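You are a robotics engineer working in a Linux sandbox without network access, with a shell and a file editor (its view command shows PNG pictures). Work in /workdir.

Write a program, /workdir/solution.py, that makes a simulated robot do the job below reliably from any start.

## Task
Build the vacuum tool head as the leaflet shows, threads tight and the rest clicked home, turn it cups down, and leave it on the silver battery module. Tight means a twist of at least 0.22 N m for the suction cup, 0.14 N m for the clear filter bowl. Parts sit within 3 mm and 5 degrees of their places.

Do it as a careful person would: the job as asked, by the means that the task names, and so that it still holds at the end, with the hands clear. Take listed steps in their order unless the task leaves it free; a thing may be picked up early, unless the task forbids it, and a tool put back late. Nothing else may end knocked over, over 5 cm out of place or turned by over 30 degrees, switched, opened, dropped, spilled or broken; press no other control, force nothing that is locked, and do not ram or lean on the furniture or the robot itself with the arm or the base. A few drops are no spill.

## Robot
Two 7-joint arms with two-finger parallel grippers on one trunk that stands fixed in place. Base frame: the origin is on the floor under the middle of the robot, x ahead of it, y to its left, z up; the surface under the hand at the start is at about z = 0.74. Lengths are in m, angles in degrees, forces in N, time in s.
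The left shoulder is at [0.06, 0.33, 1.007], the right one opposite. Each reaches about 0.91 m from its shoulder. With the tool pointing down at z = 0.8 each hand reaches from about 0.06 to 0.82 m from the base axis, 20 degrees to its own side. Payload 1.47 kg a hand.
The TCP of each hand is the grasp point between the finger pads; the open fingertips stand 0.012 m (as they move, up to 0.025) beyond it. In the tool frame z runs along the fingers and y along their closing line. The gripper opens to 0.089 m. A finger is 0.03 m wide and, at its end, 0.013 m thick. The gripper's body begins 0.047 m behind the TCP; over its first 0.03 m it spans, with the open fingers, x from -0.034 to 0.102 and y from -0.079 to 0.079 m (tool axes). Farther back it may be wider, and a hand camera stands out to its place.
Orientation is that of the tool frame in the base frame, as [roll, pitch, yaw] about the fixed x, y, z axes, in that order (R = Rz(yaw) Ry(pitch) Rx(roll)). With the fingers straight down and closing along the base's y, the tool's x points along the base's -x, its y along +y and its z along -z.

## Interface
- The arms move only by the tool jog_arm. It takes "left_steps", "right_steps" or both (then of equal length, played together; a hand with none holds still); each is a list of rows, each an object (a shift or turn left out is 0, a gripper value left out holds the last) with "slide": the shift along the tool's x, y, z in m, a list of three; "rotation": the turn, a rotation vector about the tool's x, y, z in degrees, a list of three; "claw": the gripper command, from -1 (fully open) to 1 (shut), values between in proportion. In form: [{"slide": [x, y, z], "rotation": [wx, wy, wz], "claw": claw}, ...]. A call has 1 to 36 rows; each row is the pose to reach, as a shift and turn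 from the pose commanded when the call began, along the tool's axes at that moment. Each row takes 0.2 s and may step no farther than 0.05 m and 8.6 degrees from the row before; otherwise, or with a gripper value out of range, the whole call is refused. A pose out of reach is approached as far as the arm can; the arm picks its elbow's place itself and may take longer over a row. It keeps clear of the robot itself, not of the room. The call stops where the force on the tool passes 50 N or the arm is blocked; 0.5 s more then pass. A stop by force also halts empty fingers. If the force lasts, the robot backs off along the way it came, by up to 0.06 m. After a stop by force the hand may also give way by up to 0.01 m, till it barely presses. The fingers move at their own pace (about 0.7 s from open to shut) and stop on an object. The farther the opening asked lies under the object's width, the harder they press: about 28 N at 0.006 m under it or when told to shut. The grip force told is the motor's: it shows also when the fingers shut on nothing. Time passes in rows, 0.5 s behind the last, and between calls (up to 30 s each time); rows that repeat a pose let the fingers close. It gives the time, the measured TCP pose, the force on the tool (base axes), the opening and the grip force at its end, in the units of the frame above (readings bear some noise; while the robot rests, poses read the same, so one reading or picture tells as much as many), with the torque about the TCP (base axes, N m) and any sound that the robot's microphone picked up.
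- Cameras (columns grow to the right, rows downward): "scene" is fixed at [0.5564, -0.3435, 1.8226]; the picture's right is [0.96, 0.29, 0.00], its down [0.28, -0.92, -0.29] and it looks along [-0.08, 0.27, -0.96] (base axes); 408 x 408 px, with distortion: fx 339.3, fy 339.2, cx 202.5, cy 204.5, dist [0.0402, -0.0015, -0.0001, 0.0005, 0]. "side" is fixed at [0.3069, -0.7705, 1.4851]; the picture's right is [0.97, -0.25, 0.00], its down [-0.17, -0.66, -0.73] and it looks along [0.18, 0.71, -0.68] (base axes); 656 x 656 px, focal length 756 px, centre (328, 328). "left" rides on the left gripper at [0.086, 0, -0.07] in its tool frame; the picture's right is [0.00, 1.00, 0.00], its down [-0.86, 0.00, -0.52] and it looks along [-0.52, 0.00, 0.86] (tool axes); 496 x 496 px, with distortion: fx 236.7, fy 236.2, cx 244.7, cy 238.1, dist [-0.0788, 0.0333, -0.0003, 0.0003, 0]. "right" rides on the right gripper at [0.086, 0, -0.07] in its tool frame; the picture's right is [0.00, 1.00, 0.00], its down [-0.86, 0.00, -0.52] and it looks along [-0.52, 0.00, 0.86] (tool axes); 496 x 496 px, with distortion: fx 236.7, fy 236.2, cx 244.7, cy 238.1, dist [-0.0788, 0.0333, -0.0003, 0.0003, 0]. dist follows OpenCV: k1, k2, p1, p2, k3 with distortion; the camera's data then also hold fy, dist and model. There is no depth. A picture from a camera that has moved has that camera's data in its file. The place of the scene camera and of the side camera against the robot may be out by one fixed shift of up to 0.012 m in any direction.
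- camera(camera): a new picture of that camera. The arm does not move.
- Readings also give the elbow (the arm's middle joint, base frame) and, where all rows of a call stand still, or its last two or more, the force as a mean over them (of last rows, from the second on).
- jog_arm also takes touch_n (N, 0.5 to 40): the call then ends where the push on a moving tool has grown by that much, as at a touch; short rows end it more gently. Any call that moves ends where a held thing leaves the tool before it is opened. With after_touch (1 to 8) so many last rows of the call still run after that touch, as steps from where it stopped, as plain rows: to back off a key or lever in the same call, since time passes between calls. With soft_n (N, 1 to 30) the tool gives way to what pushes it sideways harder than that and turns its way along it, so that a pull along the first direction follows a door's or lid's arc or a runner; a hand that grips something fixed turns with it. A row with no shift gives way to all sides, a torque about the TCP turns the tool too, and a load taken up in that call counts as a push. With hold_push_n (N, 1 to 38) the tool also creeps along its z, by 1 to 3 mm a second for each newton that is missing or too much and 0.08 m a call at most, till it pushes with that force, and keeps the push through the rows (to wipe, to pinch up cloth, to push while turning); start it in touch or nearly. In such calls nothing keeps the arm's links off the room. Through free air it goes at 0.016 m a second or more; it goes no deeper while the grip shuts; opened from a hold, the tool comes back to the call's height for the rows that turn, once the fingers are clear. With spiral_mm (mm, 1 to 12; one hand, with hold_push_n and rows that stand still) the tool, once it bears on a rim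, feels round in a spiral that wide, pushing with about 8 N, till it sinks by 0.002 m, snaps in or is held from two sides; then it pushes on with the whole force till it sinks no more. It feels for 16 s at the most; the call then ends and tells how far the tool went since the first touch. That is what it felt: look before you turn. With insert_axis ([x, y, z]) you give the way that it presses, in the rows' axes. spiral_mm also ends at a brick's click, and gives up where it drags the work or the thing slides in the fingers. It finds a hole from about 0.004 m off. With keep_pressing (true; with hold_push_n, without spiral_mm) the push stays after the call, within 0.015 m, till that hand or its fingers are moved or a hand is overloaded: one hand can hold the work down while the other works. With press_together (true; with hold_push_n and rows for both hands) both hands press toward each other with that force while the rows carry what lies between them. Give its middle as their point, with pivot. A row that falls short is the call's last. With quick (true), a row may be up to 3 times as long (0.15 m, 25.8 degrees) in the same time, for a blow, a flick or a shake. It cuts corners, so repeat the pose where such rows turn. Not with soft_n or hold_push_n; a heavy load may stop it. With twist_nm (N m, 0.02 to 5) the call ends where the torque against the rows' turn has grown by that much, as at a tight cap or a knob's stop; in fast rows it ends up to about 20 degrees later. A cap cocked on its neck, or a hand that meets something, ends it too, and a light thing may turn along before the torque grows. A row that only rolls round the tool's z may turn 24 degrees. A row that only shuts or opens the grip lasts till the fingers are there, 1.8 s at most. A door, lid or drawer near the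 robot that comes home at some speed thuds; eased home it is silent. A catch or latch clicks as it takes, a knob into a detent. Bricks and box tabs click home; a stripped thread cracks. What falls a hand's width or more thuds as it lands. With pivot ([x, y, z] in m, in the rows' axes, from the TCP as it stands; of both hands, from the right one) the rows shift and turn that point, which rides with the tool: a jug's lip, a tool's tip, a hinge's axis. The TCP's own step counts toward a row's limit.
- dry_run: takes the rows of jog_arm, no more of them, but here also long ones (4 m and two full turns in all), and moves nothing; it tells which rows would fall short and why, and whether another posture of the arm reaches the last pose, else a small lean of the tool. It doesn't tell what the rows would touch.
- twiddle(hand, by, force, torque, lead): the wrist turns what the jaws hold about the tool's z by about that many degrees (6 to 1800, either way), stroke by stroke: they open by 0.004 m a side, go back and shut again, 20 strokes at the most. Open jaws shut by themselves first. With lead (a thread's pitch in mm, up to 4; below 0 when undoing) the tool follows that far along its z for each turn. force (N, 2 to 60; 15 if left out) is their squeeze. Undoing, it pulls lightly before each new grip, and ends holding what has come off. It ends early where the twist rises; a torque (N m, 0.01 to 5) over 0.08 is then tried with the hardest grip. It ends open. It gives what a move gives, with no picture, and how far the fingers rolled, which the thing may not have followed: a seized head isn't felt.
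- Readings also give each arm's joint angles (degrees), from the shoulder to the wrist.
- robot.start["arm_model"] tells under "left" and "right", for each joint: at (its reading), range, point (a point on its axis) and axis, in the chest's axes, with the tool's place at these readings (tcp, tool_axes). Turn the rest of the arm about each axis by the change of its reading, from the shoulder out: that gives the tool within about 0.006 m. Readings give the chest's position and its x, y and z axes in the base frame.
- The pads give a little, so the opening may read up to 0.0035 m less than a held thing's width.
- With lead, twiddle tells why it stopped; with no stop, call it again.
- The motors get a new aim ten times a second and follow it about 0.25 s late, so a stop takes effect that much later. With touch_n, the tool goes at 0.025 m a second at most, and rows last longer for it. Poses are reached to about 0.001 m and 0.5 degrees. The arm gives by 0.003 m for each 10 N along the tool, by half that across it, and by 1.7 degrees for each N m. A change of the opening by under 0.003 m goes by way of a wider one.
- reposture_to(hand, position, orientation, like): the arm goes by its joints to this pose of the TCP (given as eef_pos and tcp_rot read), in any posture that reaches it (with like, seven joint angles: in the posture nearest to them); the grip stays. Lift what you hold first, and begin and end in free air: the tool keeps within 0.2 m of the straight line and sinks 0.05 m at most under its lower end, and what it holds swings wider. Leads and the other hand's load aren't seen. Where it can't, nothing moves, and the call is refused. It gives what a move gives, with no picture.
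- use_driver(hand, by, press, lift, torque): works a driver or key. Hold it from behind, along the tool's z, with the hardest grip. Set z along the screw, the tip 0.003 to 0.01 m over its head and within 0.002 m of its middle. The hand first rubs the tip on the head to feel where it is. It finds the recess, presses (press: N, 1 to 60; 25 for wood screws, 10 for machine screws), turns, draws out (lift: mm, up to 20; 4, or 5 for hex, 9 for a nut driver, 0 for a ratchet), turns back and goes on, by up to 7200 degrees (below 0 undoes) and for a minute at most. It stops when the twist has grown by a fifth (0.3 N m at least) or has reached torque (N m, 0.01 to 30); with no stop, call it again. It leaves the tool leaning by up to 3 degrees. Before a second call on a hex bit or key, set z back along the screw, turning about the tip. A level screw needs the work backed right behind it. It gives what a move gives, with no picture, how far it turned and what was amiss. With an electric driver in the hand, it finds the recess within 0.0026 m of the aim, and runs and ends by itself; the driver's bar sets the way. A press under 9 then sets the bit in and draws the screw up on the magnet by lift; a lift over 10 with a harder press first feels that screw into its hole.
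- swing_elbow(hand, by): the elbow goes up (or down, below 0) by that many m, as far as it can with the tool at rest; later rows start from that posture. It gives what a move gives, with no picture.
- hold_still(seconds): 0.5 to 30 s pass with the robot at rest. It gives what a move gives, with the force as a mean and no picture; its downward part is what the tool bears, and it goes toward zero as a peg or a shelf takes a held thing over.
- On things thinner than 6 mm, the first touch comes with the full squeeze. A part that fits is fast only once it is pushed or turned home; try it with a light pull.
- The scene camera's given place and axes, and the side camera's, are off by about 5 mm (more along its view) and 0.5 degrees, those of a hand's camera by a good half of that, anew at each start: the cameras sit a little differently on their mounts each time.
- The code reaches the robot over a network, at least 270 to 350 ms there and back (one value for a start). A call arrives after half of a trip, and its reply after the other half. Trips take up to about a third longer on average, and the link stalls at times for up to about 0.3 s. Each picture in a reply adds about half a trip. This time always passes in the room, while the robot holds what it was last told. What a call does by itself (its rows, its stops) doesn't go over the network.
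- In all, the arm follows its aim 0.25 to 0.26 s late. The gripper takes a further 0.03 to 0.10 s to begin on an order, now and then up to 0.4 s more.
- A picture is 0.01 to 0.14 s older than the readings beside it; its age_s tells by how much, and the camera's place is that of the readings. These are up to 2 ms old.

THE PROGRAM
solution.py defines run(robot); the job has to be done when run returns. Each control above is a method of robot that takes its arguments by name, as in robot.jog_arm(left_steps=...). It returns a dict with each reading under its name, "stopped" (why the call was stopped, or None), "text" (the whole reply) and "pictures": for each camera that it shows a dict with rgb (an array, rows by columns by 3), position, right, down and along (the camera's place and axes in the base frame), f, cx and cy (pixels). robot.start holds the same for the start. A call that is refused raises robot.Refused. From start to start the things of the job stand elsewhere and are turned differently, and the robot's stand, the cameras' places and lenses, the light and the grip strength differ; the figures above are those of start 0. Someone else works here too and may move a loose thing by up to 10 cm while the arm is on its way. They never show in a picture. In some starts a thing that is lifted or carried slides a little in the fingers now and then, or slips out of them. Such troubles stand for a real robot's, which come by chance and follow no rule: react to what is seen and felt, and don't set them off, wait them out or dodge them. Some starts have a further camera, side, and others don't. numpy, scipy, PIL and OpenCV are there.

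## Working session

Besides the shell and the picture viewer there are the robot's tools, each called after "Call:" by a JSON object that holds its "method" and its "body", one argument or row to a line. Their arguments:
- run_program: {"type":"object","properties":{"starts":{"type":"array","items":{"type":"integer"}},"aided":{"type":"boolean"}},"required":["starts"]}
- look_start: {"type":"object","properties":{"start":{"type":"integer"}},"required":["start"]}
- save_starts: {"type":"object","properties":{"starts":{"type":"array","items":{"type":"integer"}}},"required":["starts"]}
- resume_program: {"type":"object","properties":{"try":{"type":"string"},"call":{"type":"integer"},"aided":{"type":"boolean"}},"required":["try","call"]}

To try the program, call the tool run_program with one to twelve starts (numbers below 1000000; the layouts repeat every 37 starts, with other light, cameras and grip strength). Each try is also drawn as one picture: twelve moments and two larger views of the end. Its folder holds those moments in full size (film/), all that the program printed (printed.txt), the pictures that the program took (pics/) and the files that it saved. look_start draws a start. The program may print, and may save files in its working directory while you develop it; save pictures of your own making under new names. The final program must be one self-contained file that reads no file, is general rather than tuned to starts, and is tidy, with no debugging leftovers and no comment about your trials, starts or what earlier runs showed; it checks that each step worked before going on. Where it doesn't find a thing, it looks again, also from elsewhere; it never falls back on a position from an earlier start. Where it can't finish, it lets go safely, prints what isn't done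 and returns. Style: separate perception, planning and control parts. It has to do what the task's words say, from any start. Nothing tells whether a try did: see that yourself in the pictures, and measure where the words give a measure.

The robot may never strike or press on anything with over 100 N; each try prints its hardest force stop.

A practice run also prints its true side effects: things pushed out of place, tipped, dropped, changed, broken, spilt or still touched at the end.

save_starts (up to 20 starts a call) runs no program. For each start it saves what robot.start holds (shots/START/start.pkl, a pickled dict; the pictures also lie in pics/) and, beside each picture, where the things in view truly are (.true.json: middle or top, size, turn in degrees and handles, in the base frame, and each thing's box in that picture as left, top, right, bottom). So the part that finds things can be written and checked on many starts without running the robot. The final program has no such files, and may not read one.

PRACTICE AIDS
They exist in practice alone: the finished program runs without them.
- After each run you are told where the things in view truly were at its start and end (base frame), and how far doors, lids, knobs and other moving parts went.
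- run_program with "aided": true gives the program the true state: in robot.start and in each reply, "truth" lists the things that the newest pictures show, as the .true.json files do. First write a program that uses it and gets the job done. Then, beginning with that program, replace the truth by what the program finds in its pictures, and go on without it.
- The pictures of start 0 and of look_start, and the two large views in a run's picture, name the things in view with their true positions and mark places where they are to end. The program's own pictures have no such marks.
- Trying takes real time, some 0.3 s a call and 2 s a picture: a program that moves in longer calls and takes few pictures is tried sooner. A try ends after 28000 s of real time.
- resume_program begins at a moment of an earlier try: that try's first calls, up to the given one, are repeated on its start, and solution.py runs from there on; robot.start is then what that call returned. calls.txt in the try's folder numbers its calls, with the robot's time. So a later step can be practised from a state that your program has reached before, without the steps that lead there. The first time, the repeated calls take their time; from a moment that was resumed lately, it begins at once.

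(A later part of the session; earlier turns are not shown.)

Call:
{"method": "run_program", "body": {
  "starts": [9,20,6,3,5,7,8,0,2,4,12,14],
  "aided": true
}}

```text
start 9: the program ran to its end; ended at 1600 s after 742 calls; force stops 0; side effects: none; picture: runs/023_start9/film.png
truly, at the start (base frame, m): silver battery module top [0.61, -0.4, 0.837], turned -90.0 degrees; tool head frame middle [0.55, -0.101, 0.778], turned 71.0 degrees; red spacer middle [0.439, 0.079, 0.76], turned -166.0 degrees; red spacer middle [0.526, 0.151, 0.76], turned -53.0 degrees; red spacer middle [0.5, 0.097, 0.76], turned -100.0 degrees; red spacer middle [0.761, -0.063, 0.76], turned 18.0 degrees; white filter middle [0.625, 0.148, 0.752], turned 144.0 degrees; suction cup middle [0.674, 0.064, 0.758], turned 133.0 degrees; suction cup middle [0.724, 0.202, 0.758], turned -25.0 degrees; suction cup middle [0.746, -0.227, 0.758], turned -78.0 degrees; suction cup middle [0.631, 0.25, 0.758], turned -41.0 degrees; clear filter bowl middle [0.697, -0.087, 0.759], turned 94.0 degrees; yellow ejector middle [0.779, 0.0, 0.757], turned -77.0 degrees; black silencer middle [0.828, 0.072, 0.752], turned -160.0 degrees; orange tipped sensor middle [0.658, -0.003, 0.758], turned 154.0 degrees; orange tipped sensor middle [0.689, -0.194, 0.758], turned 56.0 degrees
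truly, at the end (base frame, m): tool head frame middle [0.611, -0.412, 0.902], turned -90.0 degrees; red spacer middle [0.577, -0.33, 0.893], turned 174.0 degrees; red spacer middle [0.644, -0.495, 0.893], turned 52.0 degrees; red spacer middle [0.645, -0.33, 0.893], turned 109.0 degrees; red spacer middle [0.576, -0.493, 0.893], turned -81.0 degrees; white filter middle [0.611, -0.387, 0.892], turned -129.0 degrees; suction cup middle [0.644, -0.494, 0.855], turned 85.0 degrees; suction cup middle [0.576, -0.494, 0.855], turned -103.0 degrees; suction cup middle [0.646, -0.33, 0.855], turned -80.0 degrees; suction cup middle [0.578, -0.33, 0.855], turned -70.0 degrees; clear filter bowl middle [0.611, -0.386, 0.894], turned 88.0 degrees; yellow ejector middle [0.611, -0.448, 0.895], turned 114.0 degrees; black silencer middle [0.611, -0.448, 0.874], turned 151.0 degrees; orange tipped sensor middle [0.648, -0.422, 0.895], turned -138.0 degrees; orange tipped sensor middle [0.574, -0.421, 0.895], turned -91.0 degrees; silver battery module middle [0.61, -0.4, 0.794], turned -90.0 degrees
Trying again, as the left hand shut to 0 mm instead of 18.
The head is built and stands on the module.
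cpu 91

start 20: the program ran to its end; ended at 1671 s after 770 calls; force stops 0; side effects: none; picture: runs/023_start20/film.png
truly, at the start (base frame, m): silver battery module top [0.61, -0.25, 0.837], turned -90.0 degrees; tool head frame middle [0.599, 0.051, 0.778], turned -1.0 degrees; red spacer middle [0.491, 0.214, 0.76], turned 4.0 degrees; red spacer middle [0.674, 0.367, 0.76], turned 7.0 degrees; red spacer middle [0.467, 0.298, 0.76], turned -17.0 degrees; red spacer middle [0.774, 0.417, 0.76], turned -172.0 degrees; white filter middle [0.528, 0.362, 0.752], turned -75.0 degrees; suction cup middle [0.754, 0.071, 0.758], turned 162.0 degrees; suction cup middle [0.669, 0.159, 0.758], turned 142.0 degrees; suction cup middle [0.726, 0.241, 0.758], turned -6.0 degrees; suction cup middle [0.595, 0.402, 0.758], turned -68.0 degrees; clear filter bowl middle [0.614, 0.275, 0.759], turned 65.0 degrees; yellow ejector middle [0.795, -0.067, 0.757], turned 158.0 degrees; black silencer middle [0.739, 0.348, 0.752], turned 77.0 degrees; orange tipped sensor middle [0.74, -0.102, 0.758], turned 52.0 degrees; orange tipped sensor middle [0.807, 0.009, 0.758], turned -85.0 degrees
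truly, at the end (base frame, m): silver battery module top [0.61, -0.25, 0.837], turned -90.0 degrees; tool head frame middle [0.61, -0.252, 0.902], turned -91.0 degrees; red spacer middle [0.645, -0.17, 0.893], turned -73.0 degrees; red spacer middle [0.643, -0.334, 0.893], turned -63.0 degrees; red spacer middle [0.576, -0.17, 0.893], turned -47.0 degrees; red spacer middle [0.575, -0.333, 0.893], turned 103.0 degrees; white filter middle [0.61, -0.227, 0.892], turned 15.0 degrees; suction cup middle [0.575, -0.334, 0.855], turned -3.0 degrees; suction cup middle [0.644, -0.17, 0.855], turned 18.0 degrees; suction cup middle [0.576, -0.17, 0.855], turned -174.0 degrees; suction cup middle [0.643, -0.334, 0.855], turned -117.0 degrees; clear filter bowl middle [0.61, -0.226, 0.894], turned 71.0 degrees; yellow ejector middle [0.609, -0.288, 0.895], turned -71.0 degrees; black silencer middle [0.609, -0.288, 0.874], turned -136.0 degrees; orange tipped sensor middle [0.573, -0.261, 0.895], turned 172.0 degrees; orange tipped sensor middle [0.647, -0.261, 0.895], turned 54.0 degrees
Trying again, as the left hand shut to 0 mm instead of 18.
The head is built and stands on the module.
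cpu 89

start 6: the program ran to its end; ended at 1586 s after 724 calls; force stops 0; side effects: none; picture: runs/023_start6/film.png
truly, at the start (base frame, m): silver battery module top [0.56, -0.2, 0.837], turned -90.0 degrees; tool head frame middle [0.567, 0.117, 0.778], turned -139.0 degrees; red spacer middle [0.706, 0.468, 0.76], turned 120.0 degrees; red spacer middle [0.78, 0.398, 0.76], turned 35.0 degrees; red spacer middle [0.516, 0.304, 0.76], turned 160.0 degrees; red spacer middle [0.395, 0.415, 0.76], turned 153.0 degrees; white filter middle [0.769, 0.058, 0.752], turned 12.0 degrees; suction cup middle [0.52, 0.38, 0.758], turned 124.0 degrees; suction cup middle [0.435, 0.344, 0.758], turned 112.0 degrees; suction cup middle [0.561, 0.529, 0.758], turned -7.0 degrees; suction cup middle [0.598, 0.403, 0.758], turned 124.0 degrees; clear filter bowl middle [0.448, 0.438, 0.759], turned -175.0 degrees; yellow ejector middle [0.729, 0.071, 0.757], turned 10.0 degrees; black silencer middle [0.556, 0.311, 0.752], turned 10.0 degrees; orange tipped sensor middle [0.703, -0.019, 0.758], turned -43.0 degrees; orange tipped sensor middle [0.767, 0.222, 0.758], turned 111.0 degrees
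truly, at the end (base frame, m): silver battery module top [0.56, -0.2, 0.837], turned -90.0 degrees; tool head frame middle [0.559, -0.211, 0.902], turned 88.0 degrees; red spacer middle [0.591, -0.294, 0.893], turned -141.0 degrees; red spacer middle [0.596, -0.13, 0.893], turned -30.0 degrees; red spacer middle [0.523, -0.291, 0.893], turned 161.0 degrees; red spacer middle [0.528, -0.128, 0.893], turned -161.0 degrees; white filter middle [0.559, -0.238, 0.892], turned -59.0 degrees; suction cup middle [0.591, -0.294, 0.855], turned 75.0 degrees; suction cup middle [0.523, -0.292, 0.855], turned 83.0 degrees; suction cup middle [0.596, -0.13, 0.855], turned -125.0 degrees; suction cup middle [0.528, -0.128, 0.855], turned 88.0 degrees; clear filter bowl middle [0.559, -0.237, 0.894], turned 3.0 degrees; yellow ejector middle [0.56, -0.175, 0.895], turned -38.0 degrees; black silencer middle [0.56, -0.175, 0.874], turned -36.0 degrees; orange tipped sensor middle [0.523, -0.201, 0.895], turned 6.0 degrees; orange tipped sensor middle [0.597, -0.203, 0.895], turned -165.0 degrees
Trying again, as reposture_to was refused: it found no way there; nothing moved.
The head is built and stands on the module.
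cpu 85

start 3: the program ran to its end; ended at 428 s after 159 calls; force stops 0; side effects: th filter on the floor; picture: runs/023_start3/film.png
truly, at the start (base frame, m): silver battery module top [0.61, -0.3, 0.837], turned -90.0 degrees; tool head frame middle [0.528, 0.001, 0.778], turned -97.0 degrees; red spacer middle [0.634, 0.195, 0.76], turned -26.0 degrees; red spacer middle [0.585, 0.236, 0.76], turned -173.0 degrees; red spacer middle [0.516, 0.259, 0.76], turned -106.0 degrees; red spacer middle [0.536, 0.211, 0.76], turned -30.0 degrees; white filter middle [0.461, 0.358, 0.752], turned -116.0 degrees; suction cup middle [0.492, 0.151, 0.758], turned -93.0 degrees; suction cup middle [0.676, 0.281, 0.758], turned -143.0 degrees; suction cup middle [0.699, -0.045, 0.758], turned -34.0 degrees; suction cup middle [0.634, 0.119, 0.758], turned 23.0 degrees; clear filter bowl middle [0.744, 0.051, 0.759], turned 6.0 degrees; yellow ejector middle [0.431, 0.022, 0.757], turned -57.0 degrees; black silencer middle [0.584, 0.186, 0.752], turned -44.0 degrees; orange tipped sensor middle [0.765, 0.154, 0.758], turned -177.0 degrees; orange tipped sensor middle [0.679, -0.109, 0.758], turned -87.0 degrees
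truly, at the end (base frame, m): silver battery module top [0.61, -0.3, 0.837], turned -90.0 degrees; tool head frame middle [0.528, 0.001, 0.778], turned -97.0 degrees; red spacer middle [0.634, 0.195, 0.76], turned -26.0 degrees; red spacer middle [0.585, 0.236, 0.76], turned -173.0 degrees; red spacer middle [0.516, 0.259, 0.76], turned -106.0 degrees; red spacer middle [0.536, 0.211, 0.76], turned -30.0 degrees; white filter middle [0.332, 0.312, 0.009], turned -24.0 degrees; suction cup middle [0.492, 0.151, 0.758], turned -93.0 degrees; suction cup middle [0.676, 0.281, 0.758], turned -143.0 degrees; suction cup middle [0.699, -0.045, 0.758], turned -34.0 degrees; suction cup middle [0.634, 0.119, 0.758], turned 23.0 degrees; clear filter bowl middle [0.744, 0.051, 0.759], turned 6.0 degrees; yellow ejector middle [0.431, 0.022, 0.757], turned -57.0 degrees; black silencer middle [0.584, 0.186, 0.752], turned -44.0 degrees; orange tipped sensor middle [0.765, 0.154, 0.758], turned -177.0 degrees; orange tipped sensor middle [0.679, -0.109, 0.758], turned -87.0 degrees
Trying again, as the held thing left the tool (on purpose).
Trying again, as no white filter is to be seen.
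Trying again, as no white filter is to be seen.
Trying again, as no white filter is to be seen.
Trying again, as no white filter is to be seen.
Giving up, as no white filter is to be seen.
Not done: fit a white filter; fit a clear filter bowl; fit a yellow ejector; fit a black silencer; fit a orange tipped sensor; fit a orange tipped sensor; fit a red spacer; fit a red spacer; fit a red spacer; fit a red spacer; fit a suction cup; fit a suction cup; fit a suction cup; fit a suction cup; tighten a clear filter bowl; tighten a suction cup; tighten a suction cup; tighten a suction cup; tighten a suction cup; stand the head on the module.
cpu 88

start 5: the program ran to its end; ended at 1496 s after 670 calls; force stops 0; side effects: th cup1 is still touched; picture: runs/023_start5/film.png
truly, at the start (base frame, m): silver battery module top [0.56, -0.35, 0.837], turned -90.0 degrees; tool head frame middle [0.478, -0.042, 0.778], turned -90.0 degrees; red spacer middle [0.571, -0.144, 0.76], turned 68.0 degrees; red spacer middle [0.484, 0.152, 0.76], turned -113.0 degrees; red spacer middle [0.573, 0.322, 0.76], turned 168.0 degrees; red spacer middle [0.499, 0.095, 0.76], turned 157.0 degrees; white filter middle [0.625, 0.322, 0.752], turned -55.0 degrees; suction cup middle [0.675, -0.144, 0.758], turned -158.0 degrees; suction cup middle [0.445, 0.304, 0.758], turned -85.0 degrees; suction cup middle [0.718, 0.057, 0.758], turned 18.0 degrees; suction cup middle [0.633, -0.056, 0.758], turned -8.0 degrees; clear filter bowl middle [0.702, 0.15, 0.759], turned 84.0 degrees; yellow ejector middle [0.558, 0.143, 0.757], turned -105.0 degrees; black silencer middle [0.686, 0.235, 0.752], turned -121.0 degrees; orange tipped sensor middle [0.651, 0.169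, 0.758], turned -120.0 degrees; orange tipped sensor middle [0.614, 0.105, 0.758], turned -19.0 degrees
truly, at the end (base frame, m): silver battery module top [0.56, -0.35, 0.837], turned -90.0 degrees; tool head frame middle [0.477, -0.051, 0.778], turned -92.0 degrees; red spacer middle [0.508, -0.134, 0.787], turned 34.0 degrees; red spacer middle [0.447, 0.031, 0.787], turned -88.0 degrees; red spacer middle [0.441, -0.132, 0.787], turned 86.0 degrees; red spacer middle [0.514, 0.03, 0.787], turned -176.0 degrees; white filter middle [0.478, -0.025, 0.786], turned -96.0 degrees; suction cup middle [0.514, 0.029, 0.829], turned -135.0 degrees; suction cup middle [0.353, 0.48, 1.031], turned -73.0 degrees; suction cup middle [0.44, -0.132, 0.829], turned 84.0 degrees; suction cup middle [0.446, 0.032, 0.83], turned -11.0 degrees; clear filter bowl middle [0.478, -0.025, 0.786], turned 113.0 degrees; yellow ejector middle [0.476, -0.087, 0.785], turned -80.0 degrees; black silencer middle [0.476, -0.087, 0.805], turned 121.0 degrees; orange tipped sensor middle [0.514, -0.062, 0.785], turned -115.0 degrees; orange tipped sensor middle [0.44, -0.059, 0.785], turned -43.0 degrees
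Trying again, as the held thing left the tool (on purpose).
Trying again, as the held thing left the tool (on purpose).
Trying again, as the held thing left the tool (on purpose).
Trying again, as the held thing left the tool (on purpose).
Trying again, as the fingers of the left hand met something.
Trying again, as reposture_to was refused: it found no way there; nothing moved.
Trying again, as reposture_to was refused: it found no way there; nothing moved.
Trying again, as reposture_to was refused: it found no way there; nothing moved.
Trying again, as reposture_to was refused: it found no way there; nothing moved.
Giving up, as reposture_to was refused: it found no way there; nothing moved.
Giving up, as reposture_to was refused: it found no way there; nothing moved.
Not done: fit a suction cup; tighten a suction cup; tighten a suction cup; tighten a suction cup; tighten a suction cup; stand the head on the module.
cpu 172

start 7: the program ran to its end; ended at 2048 s after 941 calls; force stops 0; side effects: none; picture: runs/023_start7/film.png
truly, at the start (base frame, m): silver battery module top [0.46, -0.3, 0.837], turned -90.0 degrees; tool head frame middle [0.434, 0.048, 0.778], turned -83.0 degrees; red spacer middle [0.424, 0.231, 0.76], turned 17.0 degrees; red spacer middle [0.544, 0.417, 0.76], turned 78.0 degrees; red spacer middle [0.515, 0.181, 0.76], turned -91.0 degrees; red spacer middle [0.561, -0.044, 0.76], turned -4.0 degrees; white filter middle [0.689, -0.119, 0.752], turned -31.0 degrees; suction cup middle [0.556, 0.088, 0.758], turned -76.0 degrees; suction cup middle [0.461, 0.379, 0.758], turned 78.0 degrees; suction cup middle [0.336, 0.314, 0.758], turned 132.0 degrees; suction cup middle [0.486, 0.244, 0.758], turned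 -14.0 degrees; clear filter bowl middle [0.631, 0.197, 0.759], turned -28.0 degrees; yellow ejector middle [0.406, 0.282, 0.757], turned -48.0 degrees; black silencer middle [0.489, -0.095, 0.752], turned 137.0 degrees; orange tipped sensor middle [0.419, 0.182, 0.758], turned 161.0 degrees; orange tipped sensor middle [0.321, 0.099, 0.758], turned 113.0 degrees
truly, at the end (base frame, m): silver battery module top [0.46, -0.3, 0.837], turned -90.0 degrees; tool head frame middle [0.459, -0.302, 0.902], turned 89.0 degrees; red spacer middle [0.493, -0.384, 0.893], turned -13.0 degrees; red spacer middle [0.495, -0.22, 0.893], turned -21.0 degrees; red spacer middle [0.427, -0.219, 0.893], turned 146.0 degrees; red spacer middle [0.425, -0.383, 0.893], turned -12.0 degrees; white filter middle [0.459, -0.328, 0.892], turned 20.0 degrees; suction cup middle [0.425, -0.383, 0.855], turned -31.0 degrees; suction cup middle [0.494, -0.22, 0.855], turned -157.0 degrees; suction cup middle [0.426, -0.219, 0.855], turned 145.0 degrees; suction cup middle [0.493, -0.384, 0.855], turned -82.0 degrees; clear filter bowl middle [0.459, -0.328, 0.894], turned -100.0 degrees; yellow ejector middle [0.46, -0.266, 0.895], turned -12.0 degrees; black silencer middle [0.46, -0.266, 0.874], turned -27.0 degrees; orange tipped sensor middle [0.497, -0.293, 0.895], turned -61.0 degrees; orange tipped sensor middle [0.423, -0.292, 0.895], turned -108.0 degrees
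Trying again, as the held thing left the tool (on purpose).
Trying again, as the held thing left the tool (on purpose).
Trying again, as the held thing left the tool (on purpose).
Trying again, as the held thing left the tool (on purpose).
Trying again, as the held thing left the tool (on purpose).
The head is built and stands on the module.
cpu 129

start 8: the program ran to its end; ended at 2321 s after 1076 calls; force stops 0; side effects: none; picture: runs/023_start8/film.png
truly, at the start (base frame, m): silver battery module top [0.51, -0.2, 0.837], turned -90.0 degrees; tool head frame middle [0.453, 0.155, 0.778], turned 95.0 degrees; red spacer middle [0.562, 0.115, 0.76], turned -32.0 degrees; red spacer middle [0.621, 0.423, 0.76], turned 111.0 degrees; red spacer middle [0.438, -0.007, 0.76], turned -97.0 degrees; red spacer middle [0.422, 0.291, 0.76], turned 70.0 degrees; white filter middle [0.549, 0.221, 0.752], turned 134.0 degrees; suction cup middle [0.729, 0.096, 0.758], turned -167.0 degrees; suction cup middle [0.498, 0.351, 0.758], turned -8.0 degrees; suction cup middle [0.613, 0.34, 0.758], turned 129.0 degrees; suction cup middle [0.466, 0.442, 0.758], turned -111.0 degrees; clear filter bowl middle [0.649, 0.239, 0.759], turned -61.0 degrees; yellow ejector middle [0.365, 0.027, 0.757], turned 114.0 degrees; black silencer middle [0.604, 0.187, 0.752], turned 18.0 degrees; orange tipped sensor middle [0.59, 0.022, 0.758], turned -64.0 degrees; orange tipped sensor middle [0.702, 0.031, 0.758], turned 1.0 degrees
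truly, at the end (base frame, m): tool head frame middle [0.509, -0.2, 0.902], turned -91.0 degrees; red spacer middle [0.544, -0.118, 0.893], turned -33.0 degrees; red spacer middle [0.477, -0.117, 0.893], turned -64.0 degrees; red spacer middle [0.542, -0.282, 0.893], turned 171.0 degrees; red spacer middle [0.473, -0.281, 0.893], turned -88.0 degrees; white filter middle [0.51, -0.175, 0.892], turned -94.0 degrees; suction cup middle [0.474, -0.281, 0.855], turned 30.0 degrees; suction cup middle [0.545, -0.119, 0.855], turned -88.0 degrees; suction cup middle [0.477, -0.117, 0.855], turned 138.0 degrees; suction cup middle [0.542, -0.283, 0.855], turned 13.0 degrees; clear filter bowl middle [0.51, -0.174, 0.894], turned 121.0 degrees; yellow ejector middle [0.509, -0.236, 0.895], turned -143.0 degrees; black silencer middle [0.456, 0.456, 0.752], turned 8.0 degrees; orange tipped sensor middle [0.546, -0.21, 0.895], turned 92.0 degrees; orange tipped sensor middle [0.472, -0.208, 0.895], turned -17.0 degrees; silver battery module middle [0.51, -0.2, 0.794], turned -90.0 degrees
Trying again, as the held thing left the tool (on purpose).
Trying again, as the held thing left the tool (on purpose).
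Trying again, as the left hand did not get there: stopped in row 1 (left hand): the held thing left the tool; the commanded pose is now the measured one.
Trying again, as the held thing left the tool (on purpose).
Trying again, as the held thing left the tool (on purpose).
Trying again, as the held thing left the tool (on purpose).
The head is built and stands on the module.
cpu 184

start 0: the program ran to its end; ended at 1582 s after 743 calls; force stops 0; side effects: none; picture: runs/023_start0/film.png
truly, at the start (base frame, m): silver battery module top [0.56, -0.35, 0.837], turned -90.0 degrees; tool head frame middle [0.49, -0.02, 0.778], turned -90.0 degrees; red spacer middle [0.631, 0.162, 0.76], turned -143.0 degrees; red spacer middle [0.498, 0.241, 0.76], turned -104.0 degrees; red spacer middle [0.475, 0.125, 0.76], turned 179.0 degrees; red spacer middle [0.678, -0.097, 0.76], turned -131.0 degrees; white filter middle [0.623, -0.053, 0.752], turned 139.0 degrees; suction cup middle [0.437, 0.267, 0.758], turned -175.0 degrees; suction cup middle [0.579, 0.222, 0.758], turned -112.0 degrees; suction cup middle [0.67, 0.036, 0.758], turned -37.0 degrees; suction cup middle [0.469, 0.354, 0.758], turned -162.0 degrees; clear filter bowl middle [0.401, 0.088, 0.759], turned -24.0 degrees; yellow ejector middle [0.574, 0.307, 0.757], turned -49.0 degrees; black silencer middle [0.586, -0.153, 0.752], turned -110.0 degrees; orange tipped sensor middle [0.615, 0.114, 0.758], turned -66.0 degrees; orange tipped sensor middle [0.399, -0.004, 0.758], turned 128.0 degrees
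truly, at the end (base frame, m): silver battery module top [0.56, -0.35, 0.837], turned -90.0 degrees; tool head frame middle [0.56, -0.349, 0.902], turned 90.0 degrees; red spacer middle [0.526, -0.431, 0.893], turned 159.0 degrees; red spacer middle [0.525, -0.267, 0.893], turned 169.0 degrees; red spacer middle [0.594, -0.431, 0.893], turned 153.0 degrees; red spacer middle [0.594, -0.267, 0.893], turned 154.0 degrees; white filter middle [0.56, -0.376, 0.892], turned -159.0 degrees; suction cup middle [0.593, -0.267, 0.855], turned 74.0 degrees; suction cup middle [0.594, -0.431, 0.855], turned -2.0 degrees; suction cup middle [0.525, -0.268, 0.855], turned -59.0 degrees; suction cup middle [0.526, -0.432, 0.855], turned 66.0 degrees; clear filter bowl middle [0.56, -0.375, 0.894], turned -158.0 degrees; yellow ejector middle [0.56, -0.313, 0.895], turned 47.0 degrees; black silencer middle [0.56, -0.313, 0.874], turned 155.0 degrees; orange tipped sensor middle [0.597, -0.34, 0.895], turned 51.0 degrees; orange tipped sensor middle [0.523, -0.341, 0.895], turned -91.0 degrees
Trying again, as the held thing left the tool (on purpose).
Trying again, as the held thing left the tool (on purpose).
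The head is built and stands on the module.
cpu 102

start 2: the program ran to its end; ended at 2421 s after 996 calls; force stops 0; side effects: th cup1 is still touched; th cup3 is still touched; th cup0 does not stay where it was left; th spacer3 does not stay where it was left; picture: runs/023_start2/film.png
truly, at the start (base frame, m): silver battery module top [0.51, -0.25, 0.837], turned -90.0 degrees; tool head frame middle [0.387, 0.023, 0.778], turned -92.0 degrees; red spacer middle [0.565, 0.133, 0.76], turned -139.0 degrees; red spacer middle [0.39, 0.445, 0.76], turned 61.0 degrees; red spacer middle [0.532, 0.296, 0.76], turned -21.0 degrees; red spacer middle [0.614, 0.158, 0.76], turned -161.0 degrees; white filter middle [0.493, 0.224, 0.752], turned 22.0 degrees; suction cup middle [0.388, 0.174, 0.758], turned -100.0 degrees; suction cup middle [0.488, 0.016, 0.758], turned -104.0 degrees; suction cup middle [0.415, 0.333, 0.758], turned 118.0 degrees; suction cup middle [0.62, 0.103, 0.758], turned 14.0 degrees; clear filter bowl middle [0.586, -0.065, 0.759], turned 62.0 degrees; yellow ejector middle [0.45, 0.243, 0.757], turned -153.0 degrees; black silencer middle [0.467, 0.154, 0.752], turned -158.0 degrees; orange tipped sensor middle [0.707, 0.346, 0.758], turned -66.0 degrees; orange tipped sensor middle [0.557, 0.067, 0.758], turned -146.0 degrees
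truly, at the end (base frame, m): silver battery module top [0.51, -0.25, 0.837], turned -90.0 degrees; tool head frame middle [0.295, 0.518, 0.976], turned -68.0 degrees; red spacer middle [0.252, 0.541, 1.051], turned -126.0 degrees; red spacer middle [0.347, 0.484, 0.911], turned 30.0 degrees; red spacer middle [0.31, 0.576, 1.042], turned 8.0 degrees; red spacer middle [0.288, 0.449, 0.919], turned -149.0 degrees; white filter middle [0.293, 0.527, 1.001], turned 33.0 degrees; suction cup middle [0.307, 0.425, 0.942], turned -82.0 degrees; suction cup middle [0.27, 0.516, 1.073], turned 47.0 degrees; suction cup middle [0.364, 0.46, 0.934], turned 146.0 degrees; suction cup middle [0.328, 0.551, 1.065], turned -175.0 degrees; clear filter bowl middle [0.293, 0.528, 1.001], turned 146.0 degrees; yellow ejector middle [0.306, 0.494, 0.951], turned -124.0 degrees; black silencer middle [0.316, 0.48, 0.963], turned -173.0 degrees; orange tipped sensor middle [0.332, 0.528, 0.968], turned -52.0 degrees; orange tipped sensor middle [0.269, 0.49, 0.977], turned -135.0 degrees
Trying again, as the left hand shut to 0 mm instead of 40.
Trying again, as the fingers of the right hand met something.
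Trying again, as the suction cup sits askew in the fingers.
Trying again, as the fingers of the left hand met something.
Trying again, as the fingers of the right hand met something.
Trying again, as the fingers of the right hand met something.
Trying again, as the held thing left the tool (on purpose).
Trying again, as the frame is not to be seen.
Trying again, as the frame is not to be seen.
Trying again, as the frame is not to be seen.
Trying again, as the frame is not to be seen.
Giving up, as the frame is not to be seen.
Not done: stand the head on the module.
cpu 397

start 4: the program ran to its end; ended at 325 s after 144 calls; force stops 0; side effects: th ejector is still touched; picture: runs/023_start4/film.png
truly, at the start (base frame, m): silver battery module top [0.51, -0.25, 0.837], turned -90.0 degrees; tool head frame middle [0.404, 0.043, 0.778], turned -84.0 degrees; red spacer middle [0.572, 0.397, 0.76], turned 152.0 degrees; red spacer middle [0.384, 0.176, 0.76], turned 84.0 degrees; red spacer middle [0.373, 0.329, 0.76], turned -130.0 degrees; red spacer middle [0.637, 0.156, 0.76], turned 17.0 degrees; white filter middle [0.478, 0.34, 0.752], turned -6.0 degrees; suction cup middle [0.609, 0.32, 0.758], turned 173.0 degrees; suction cup middle [0.461, 0.211, 0.758], turned -30.0 degrees; suction cup middle [0.538, 0.019, 0.758], turned 67.0 degrees; suction cup middle [0.655, 0.011, 0.758], turned -83.0 degrees; clear filter bowl middle [0.427, 0.346, 0.759], turned 110.0 degrees; yellow ejector middle [0.713, 0.061, 0.757], turned 118.0 degrees; black silencer middle [0.712, 0.205, 0.752], turned -68.0 degrees; orange tipped sensor middle [0.377, 0.224, 0.758], turned -158.0 degrees; orange tipped sensor middle [0.536, 0.081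, 0.758], turned 109.0 degrees
truly, at the end (base frame, m): silver battery module top [0.51, -0.25, 0.837], turned -90.0 degrees; tool head frame middle [0.403, 0.043, 0.778], turned -84.0 degrees; red spacer middle [0.572, 0.397, 0.76], turned 152.0 degrees; red spacer middle [0.384, 0.176, 0.76], turned 84.0 degrees; red spacer middle [0.373, 0.329, 0.76], turned -130.0 degrees; red spacer middle [0.637, 0.156, 0.76], turned 17.0 degrees; white filter middle [0.4, 0.069, 0.786], turned -42.0 degrees; suction cup middle [0.609, 0.32, 0.758], turned 173.0 degrees; suction cup middle [0.461, 0.211, 0.758], turned -30.0 degrees; suction cup middle [0.538, 0.019, 0.758], turned 67.0 degrees; suction cup middle [0.655, 0.011, 0.758], turned -83.0 degrees; clear filter bowl middle [0.401, 0.069, 0.786], turned -131.0 degrees; yellow ejector middle [0.334, 0.476, 1.035], turned 118.0 degrees; black silencer middle [0.712, 0.205, 0.752], turned -68.0 degrees; orange tipped sensor middle [0.377, 0.224, 0.758], turned -158.0 degrees; orange tipped sensor middle [0.536, 0.081, 0.758], turned 109.0 degrees
Trying again, as reposture_to was refused: it found no way there; nothing moved.
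Trying again, as reposture_to was refused: it found no way there; nothing moved.
Trying again, as reposture_to was refused: it found no way there; nothing moved.
Trying again, as reposture_to was refused: it found no way there; nothing moved.
Trying again, as reposture_to was refused: it found no way there; nothing moved.
Giving up, as reposture_to was refused: it found no way there; nothing moved.
Giving up, as reposture_to was refused: it found no way there; nothing moved.
Not done: fit a yellow ejector; fit a black silencer; fit a orange tipped sensor; fit a orange tipped sensor; fit a red spacer; fit a red spacer; fit a red spacer; fit a red spacer; fit a suction cup; fit a suction cup; fit a suction cup; fit a suction cup; tighten a suction cup; tighten a suction cup; tighten a suction cup; tighten a suction cup; stand the head on the module.
cpu 30

start 12: the program ran to its end; ended at 899 s after 428 calls; force stops 0; side effects: th cup1 is still touched; picture: runs/023_start12/film.png
truly, at the start (base frame, m): silver battery module top [0.56, -0.25, 0.837], turned -90.0 degrees; tool head frame middle [0.469, 0.034, 0.778], turned -88.0 degrees; red spacer middle [0.462, 0.328, 0.76], turned 27.0 degrees; red spacer middle [0.583, 0.085, 0.76], turned -133.0 degrees; red spacer middle [0.426, 0.399, 0.76], turned 70.0 degrees; red spacer middle [0.526, 0.212, 0.76], turned -116.0 degrees; white filter middle [0.788, 0.263, 0.752], turned -26.0 degrees; suction cup middle [0.621, 0.256, 0.758], turned 113.0 degrees; suction cup middle [0.388, 0.183, 0.758], turned 158.0 degrees; suction cup middle [0.645, 0.151, 0.758], turned -4.0 degrees; suction cup middle [0.715, 0.211, 0.758], turned 81.0 degrees; clear filter bowl middle [0.516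, 0.3, 0.759], turned 53.0 degrees; yellow ejector middle [0.731, -0.081, 0.757], turned 19.0 degrees; black silencer middle [0.553, 0.127, 0.752], turned 74.0 degrees; orange tipped sensor middle [0.577, -0.047, 0.758], turned -78.0 degrees; orange tipped sensor middle [0.577, 0.016, 0.758], turned -132.0 degrees
truly, at the end (base frame, m): silver battery module top [0.56, -0.25, 0.837], turned -90.0 degrees; tool head frame middle [0.467, 0.037, 0.778], turned -92.0 degrees; red spacer middle [0.431, -0.044, 0.787], turned -49.0 degrees; red spacer middle [0.436, 0.12, 0.787], turned -140.0 degrees; red spacer middle [0.498, -0.047, 0.787], turned 25.0 degrees; red spacer middle [0.504, 0.117, 0.787], turned -132.0 degrees; white filter middle [0.468, 0.062, 0.786], turned -84.0 degrees; suction cup middle [0.504, 0.118, 0.83], turned 96.0 degrees; suction cup middle [0.352, 0.476, 1.035], turned 74.0 degrees; suction cup middle [0.436, 0.12, 0.829], turned -16.0 degrees; suction cup middle [0.431, -0.044, 0.83], turned 46.0 degrees; clear filter bowl middle [0.468, 0.063, 0.786], turned 175.0 degrees; yellow ejector middle [0.466, 0.001, 0.785], turned 49.0 degrees; black silencer middle [0.466, 0.001, 0.805], turned 34.0 degrees; orange tipped sensor middle [0.504, 0.027, 0.785], turned -58.0 degrees; orange tipped sensor middle [0.43, 0.029, 0.785], turned -144.0 degrees
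Trying again, as the suction cup is not where it was.
Trying again, as reposture_to was refused: it found no way there; nothing moved.
Trying again, as reposture_to was refused: it found no way there; nothing moved.
Trying again, as reposture_to was refused: it found no way there; nothing moved.
Trying again, as reposture_to was refused: it found no way there; nothing moved.
Giving up, as reposture_to was refused: it found no way there; nothing moved.
Giving up, as reposture_to was refused: it found no way there; nothing moved.
Not done: fit a suction cup; tighten a suction cup; tighten a suction cup; tighten a suction cup; tighten a suction cup; stand the head on the module.
cpu 75

start 14: the program ran to its end; ended at 1968 s after 877 calls; force stops 0; side effects: none; picture: runs/023_start14/film.png
truly, at the start (base frame, m): silver battery module top [0.56, -0.35, 0.837], turned -90.0 degrees; tool head frame middle [0.466, -0.076, 0.778], turned 102.0 degrees; red spacer middle [0.479, 0.368, 0.76], turned 28.0 degrees; red spacer middle [0.579, 0.202, 0.76], turned -148.0 degrees; red spacer middle [0.437, 0.203, 0.76], turned 7.0 degrees; red spacer middle [0.75, 0.299, 0.76], turned 123.0 degrees; white filter middle [0.571, -0.114, 0.752], turned 65.0 degrees; suction cup middle [0.707, -0.138, 0.758], turned -136.0 degrees; suction cup middle [0.488, 0.18, 0.758], turned 92.0 degrees; suction cup middle [0.731, 0.238, 0.758], turned -64.0 degrees; suction cup middle [0.673, 0.002, 0.758], turned 161.0 degrees; clear filter bowl middle [0.474, 0.066, 0.759], turned -174.0 degrees; yellow ejector middle [0.744, 0.06, 0.757], turned -25.0 degrees; black silencer middle [0.565, -0.076, 0.752], turned -20.0 degrees; orange tipped sensor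 middle [0.696, 0.058, 0.758], turned 146.0 degrees; orange tipped sensor middle [0.416, 0.073, 0.758], turned 67.0 degrees
truly, at the end (base frame, m): silver battery module top [0.56, -0.35, 0.837], turned -90.0 degrees; tool head frame middle [0.449, -0.044, 0.79], turned 89.0 degrees; red spacer middle [0.444, 0.038, 0.824], turned -88.0 degrees; red spacer middle [0.436, -0.126, 0.757], turned 103.0 degrees; red spacer middle [0.441, -0.126, 0.824], turned -85.0 degrees; red spacer middle [0.44, 0.038, 0.756], turned 89.0 degrees; white filter middle [0.439, -0.07, 0.79], turned -92.0 degrees; suction cup middle [0.402, 0.039, 0.759], turned 39.0 degrees; suction cup middle [0.403, -0.125, 0.827], turned -128.0 degrees; suction cup middle [0.406, 0.039, 0.827], turned 83.0 degrees; suction cup middle [0.398, -0.125, 0.759], turned -92.0 degrees; clear filter bowl middle [0.44, -0.07, 0.79], turned -72.0 degrees; yellow ejector middle [0.443, -0.008, 0.79], turned 8.0 degrees; black silencer middle [0.423, -0.007, 0.792], turned -85.0 degrees; orange tipped sensor middle [0.44, -0.035, 0.753], turned 99.0 degrees; orange tipped sensor middle [0.444, -0.035, 0.827], turned 86.0 degrees
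Trying again, as the right hand did not get there: stopped in row 2 (right hand): the held thing left the tool; the commanded pose is now the measured one.
Trying again, as the fingers of the right hand met something.
Trying again, as the fingers of the right hand met something.
Trying again, as the held thing left the tool (on purpose).
Trying again, as the frame is not to be seen.
Trying again, as the frame is not to be seen.
Trying again, as the frame is not to be seen.
Trying again, as the frame is not to be seen.
Giving up, as the frame is not to be seen.
Not done: stand the head on the module.
cpu 200
```

```bash
cd /workdir && ls && wc -l src/*.py && cp core.py core5.py
```

```text
__pycache__
_dev.py
_e.py
build.sh
colstat.py
core.py
core3.py
core4.py
dev_util.py
devtail.py
ds.py
e1.py
e10.py
e10_body.py
e10_main.py
e2.py
e3.py
e4.py
e5.py
e6.py
e7.py
e8.py
e9.py
ed.py
exp_head.py
fitgeo.py
fitparts.py
geo.py
layouts.py
lib0.py
lint.py
mk.sh
old_ctx3
old_ctx4
p1.py
p2.py
pics
prof.py
replay.py
runs
shots
solution.py
src
start0
t_chroma.py
t_close.py
t_f.py
t_fall.py
t_geo.py
t_hover.py
t_hover2.py
t_j.py
t_lab.py
t_n.py
t_pics.py
t_plan.py
t_plate.py
t_rep.py
t_survey.py
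v
x.npy
   208 src/a_geometry.py
   120 src/b_models.py
   543 src/c_perception.py
   275 src/d_planning.py
   289 src/e_control.py
   148 src/f_scene.py
   584 src/g_job.py
  2167 total
```

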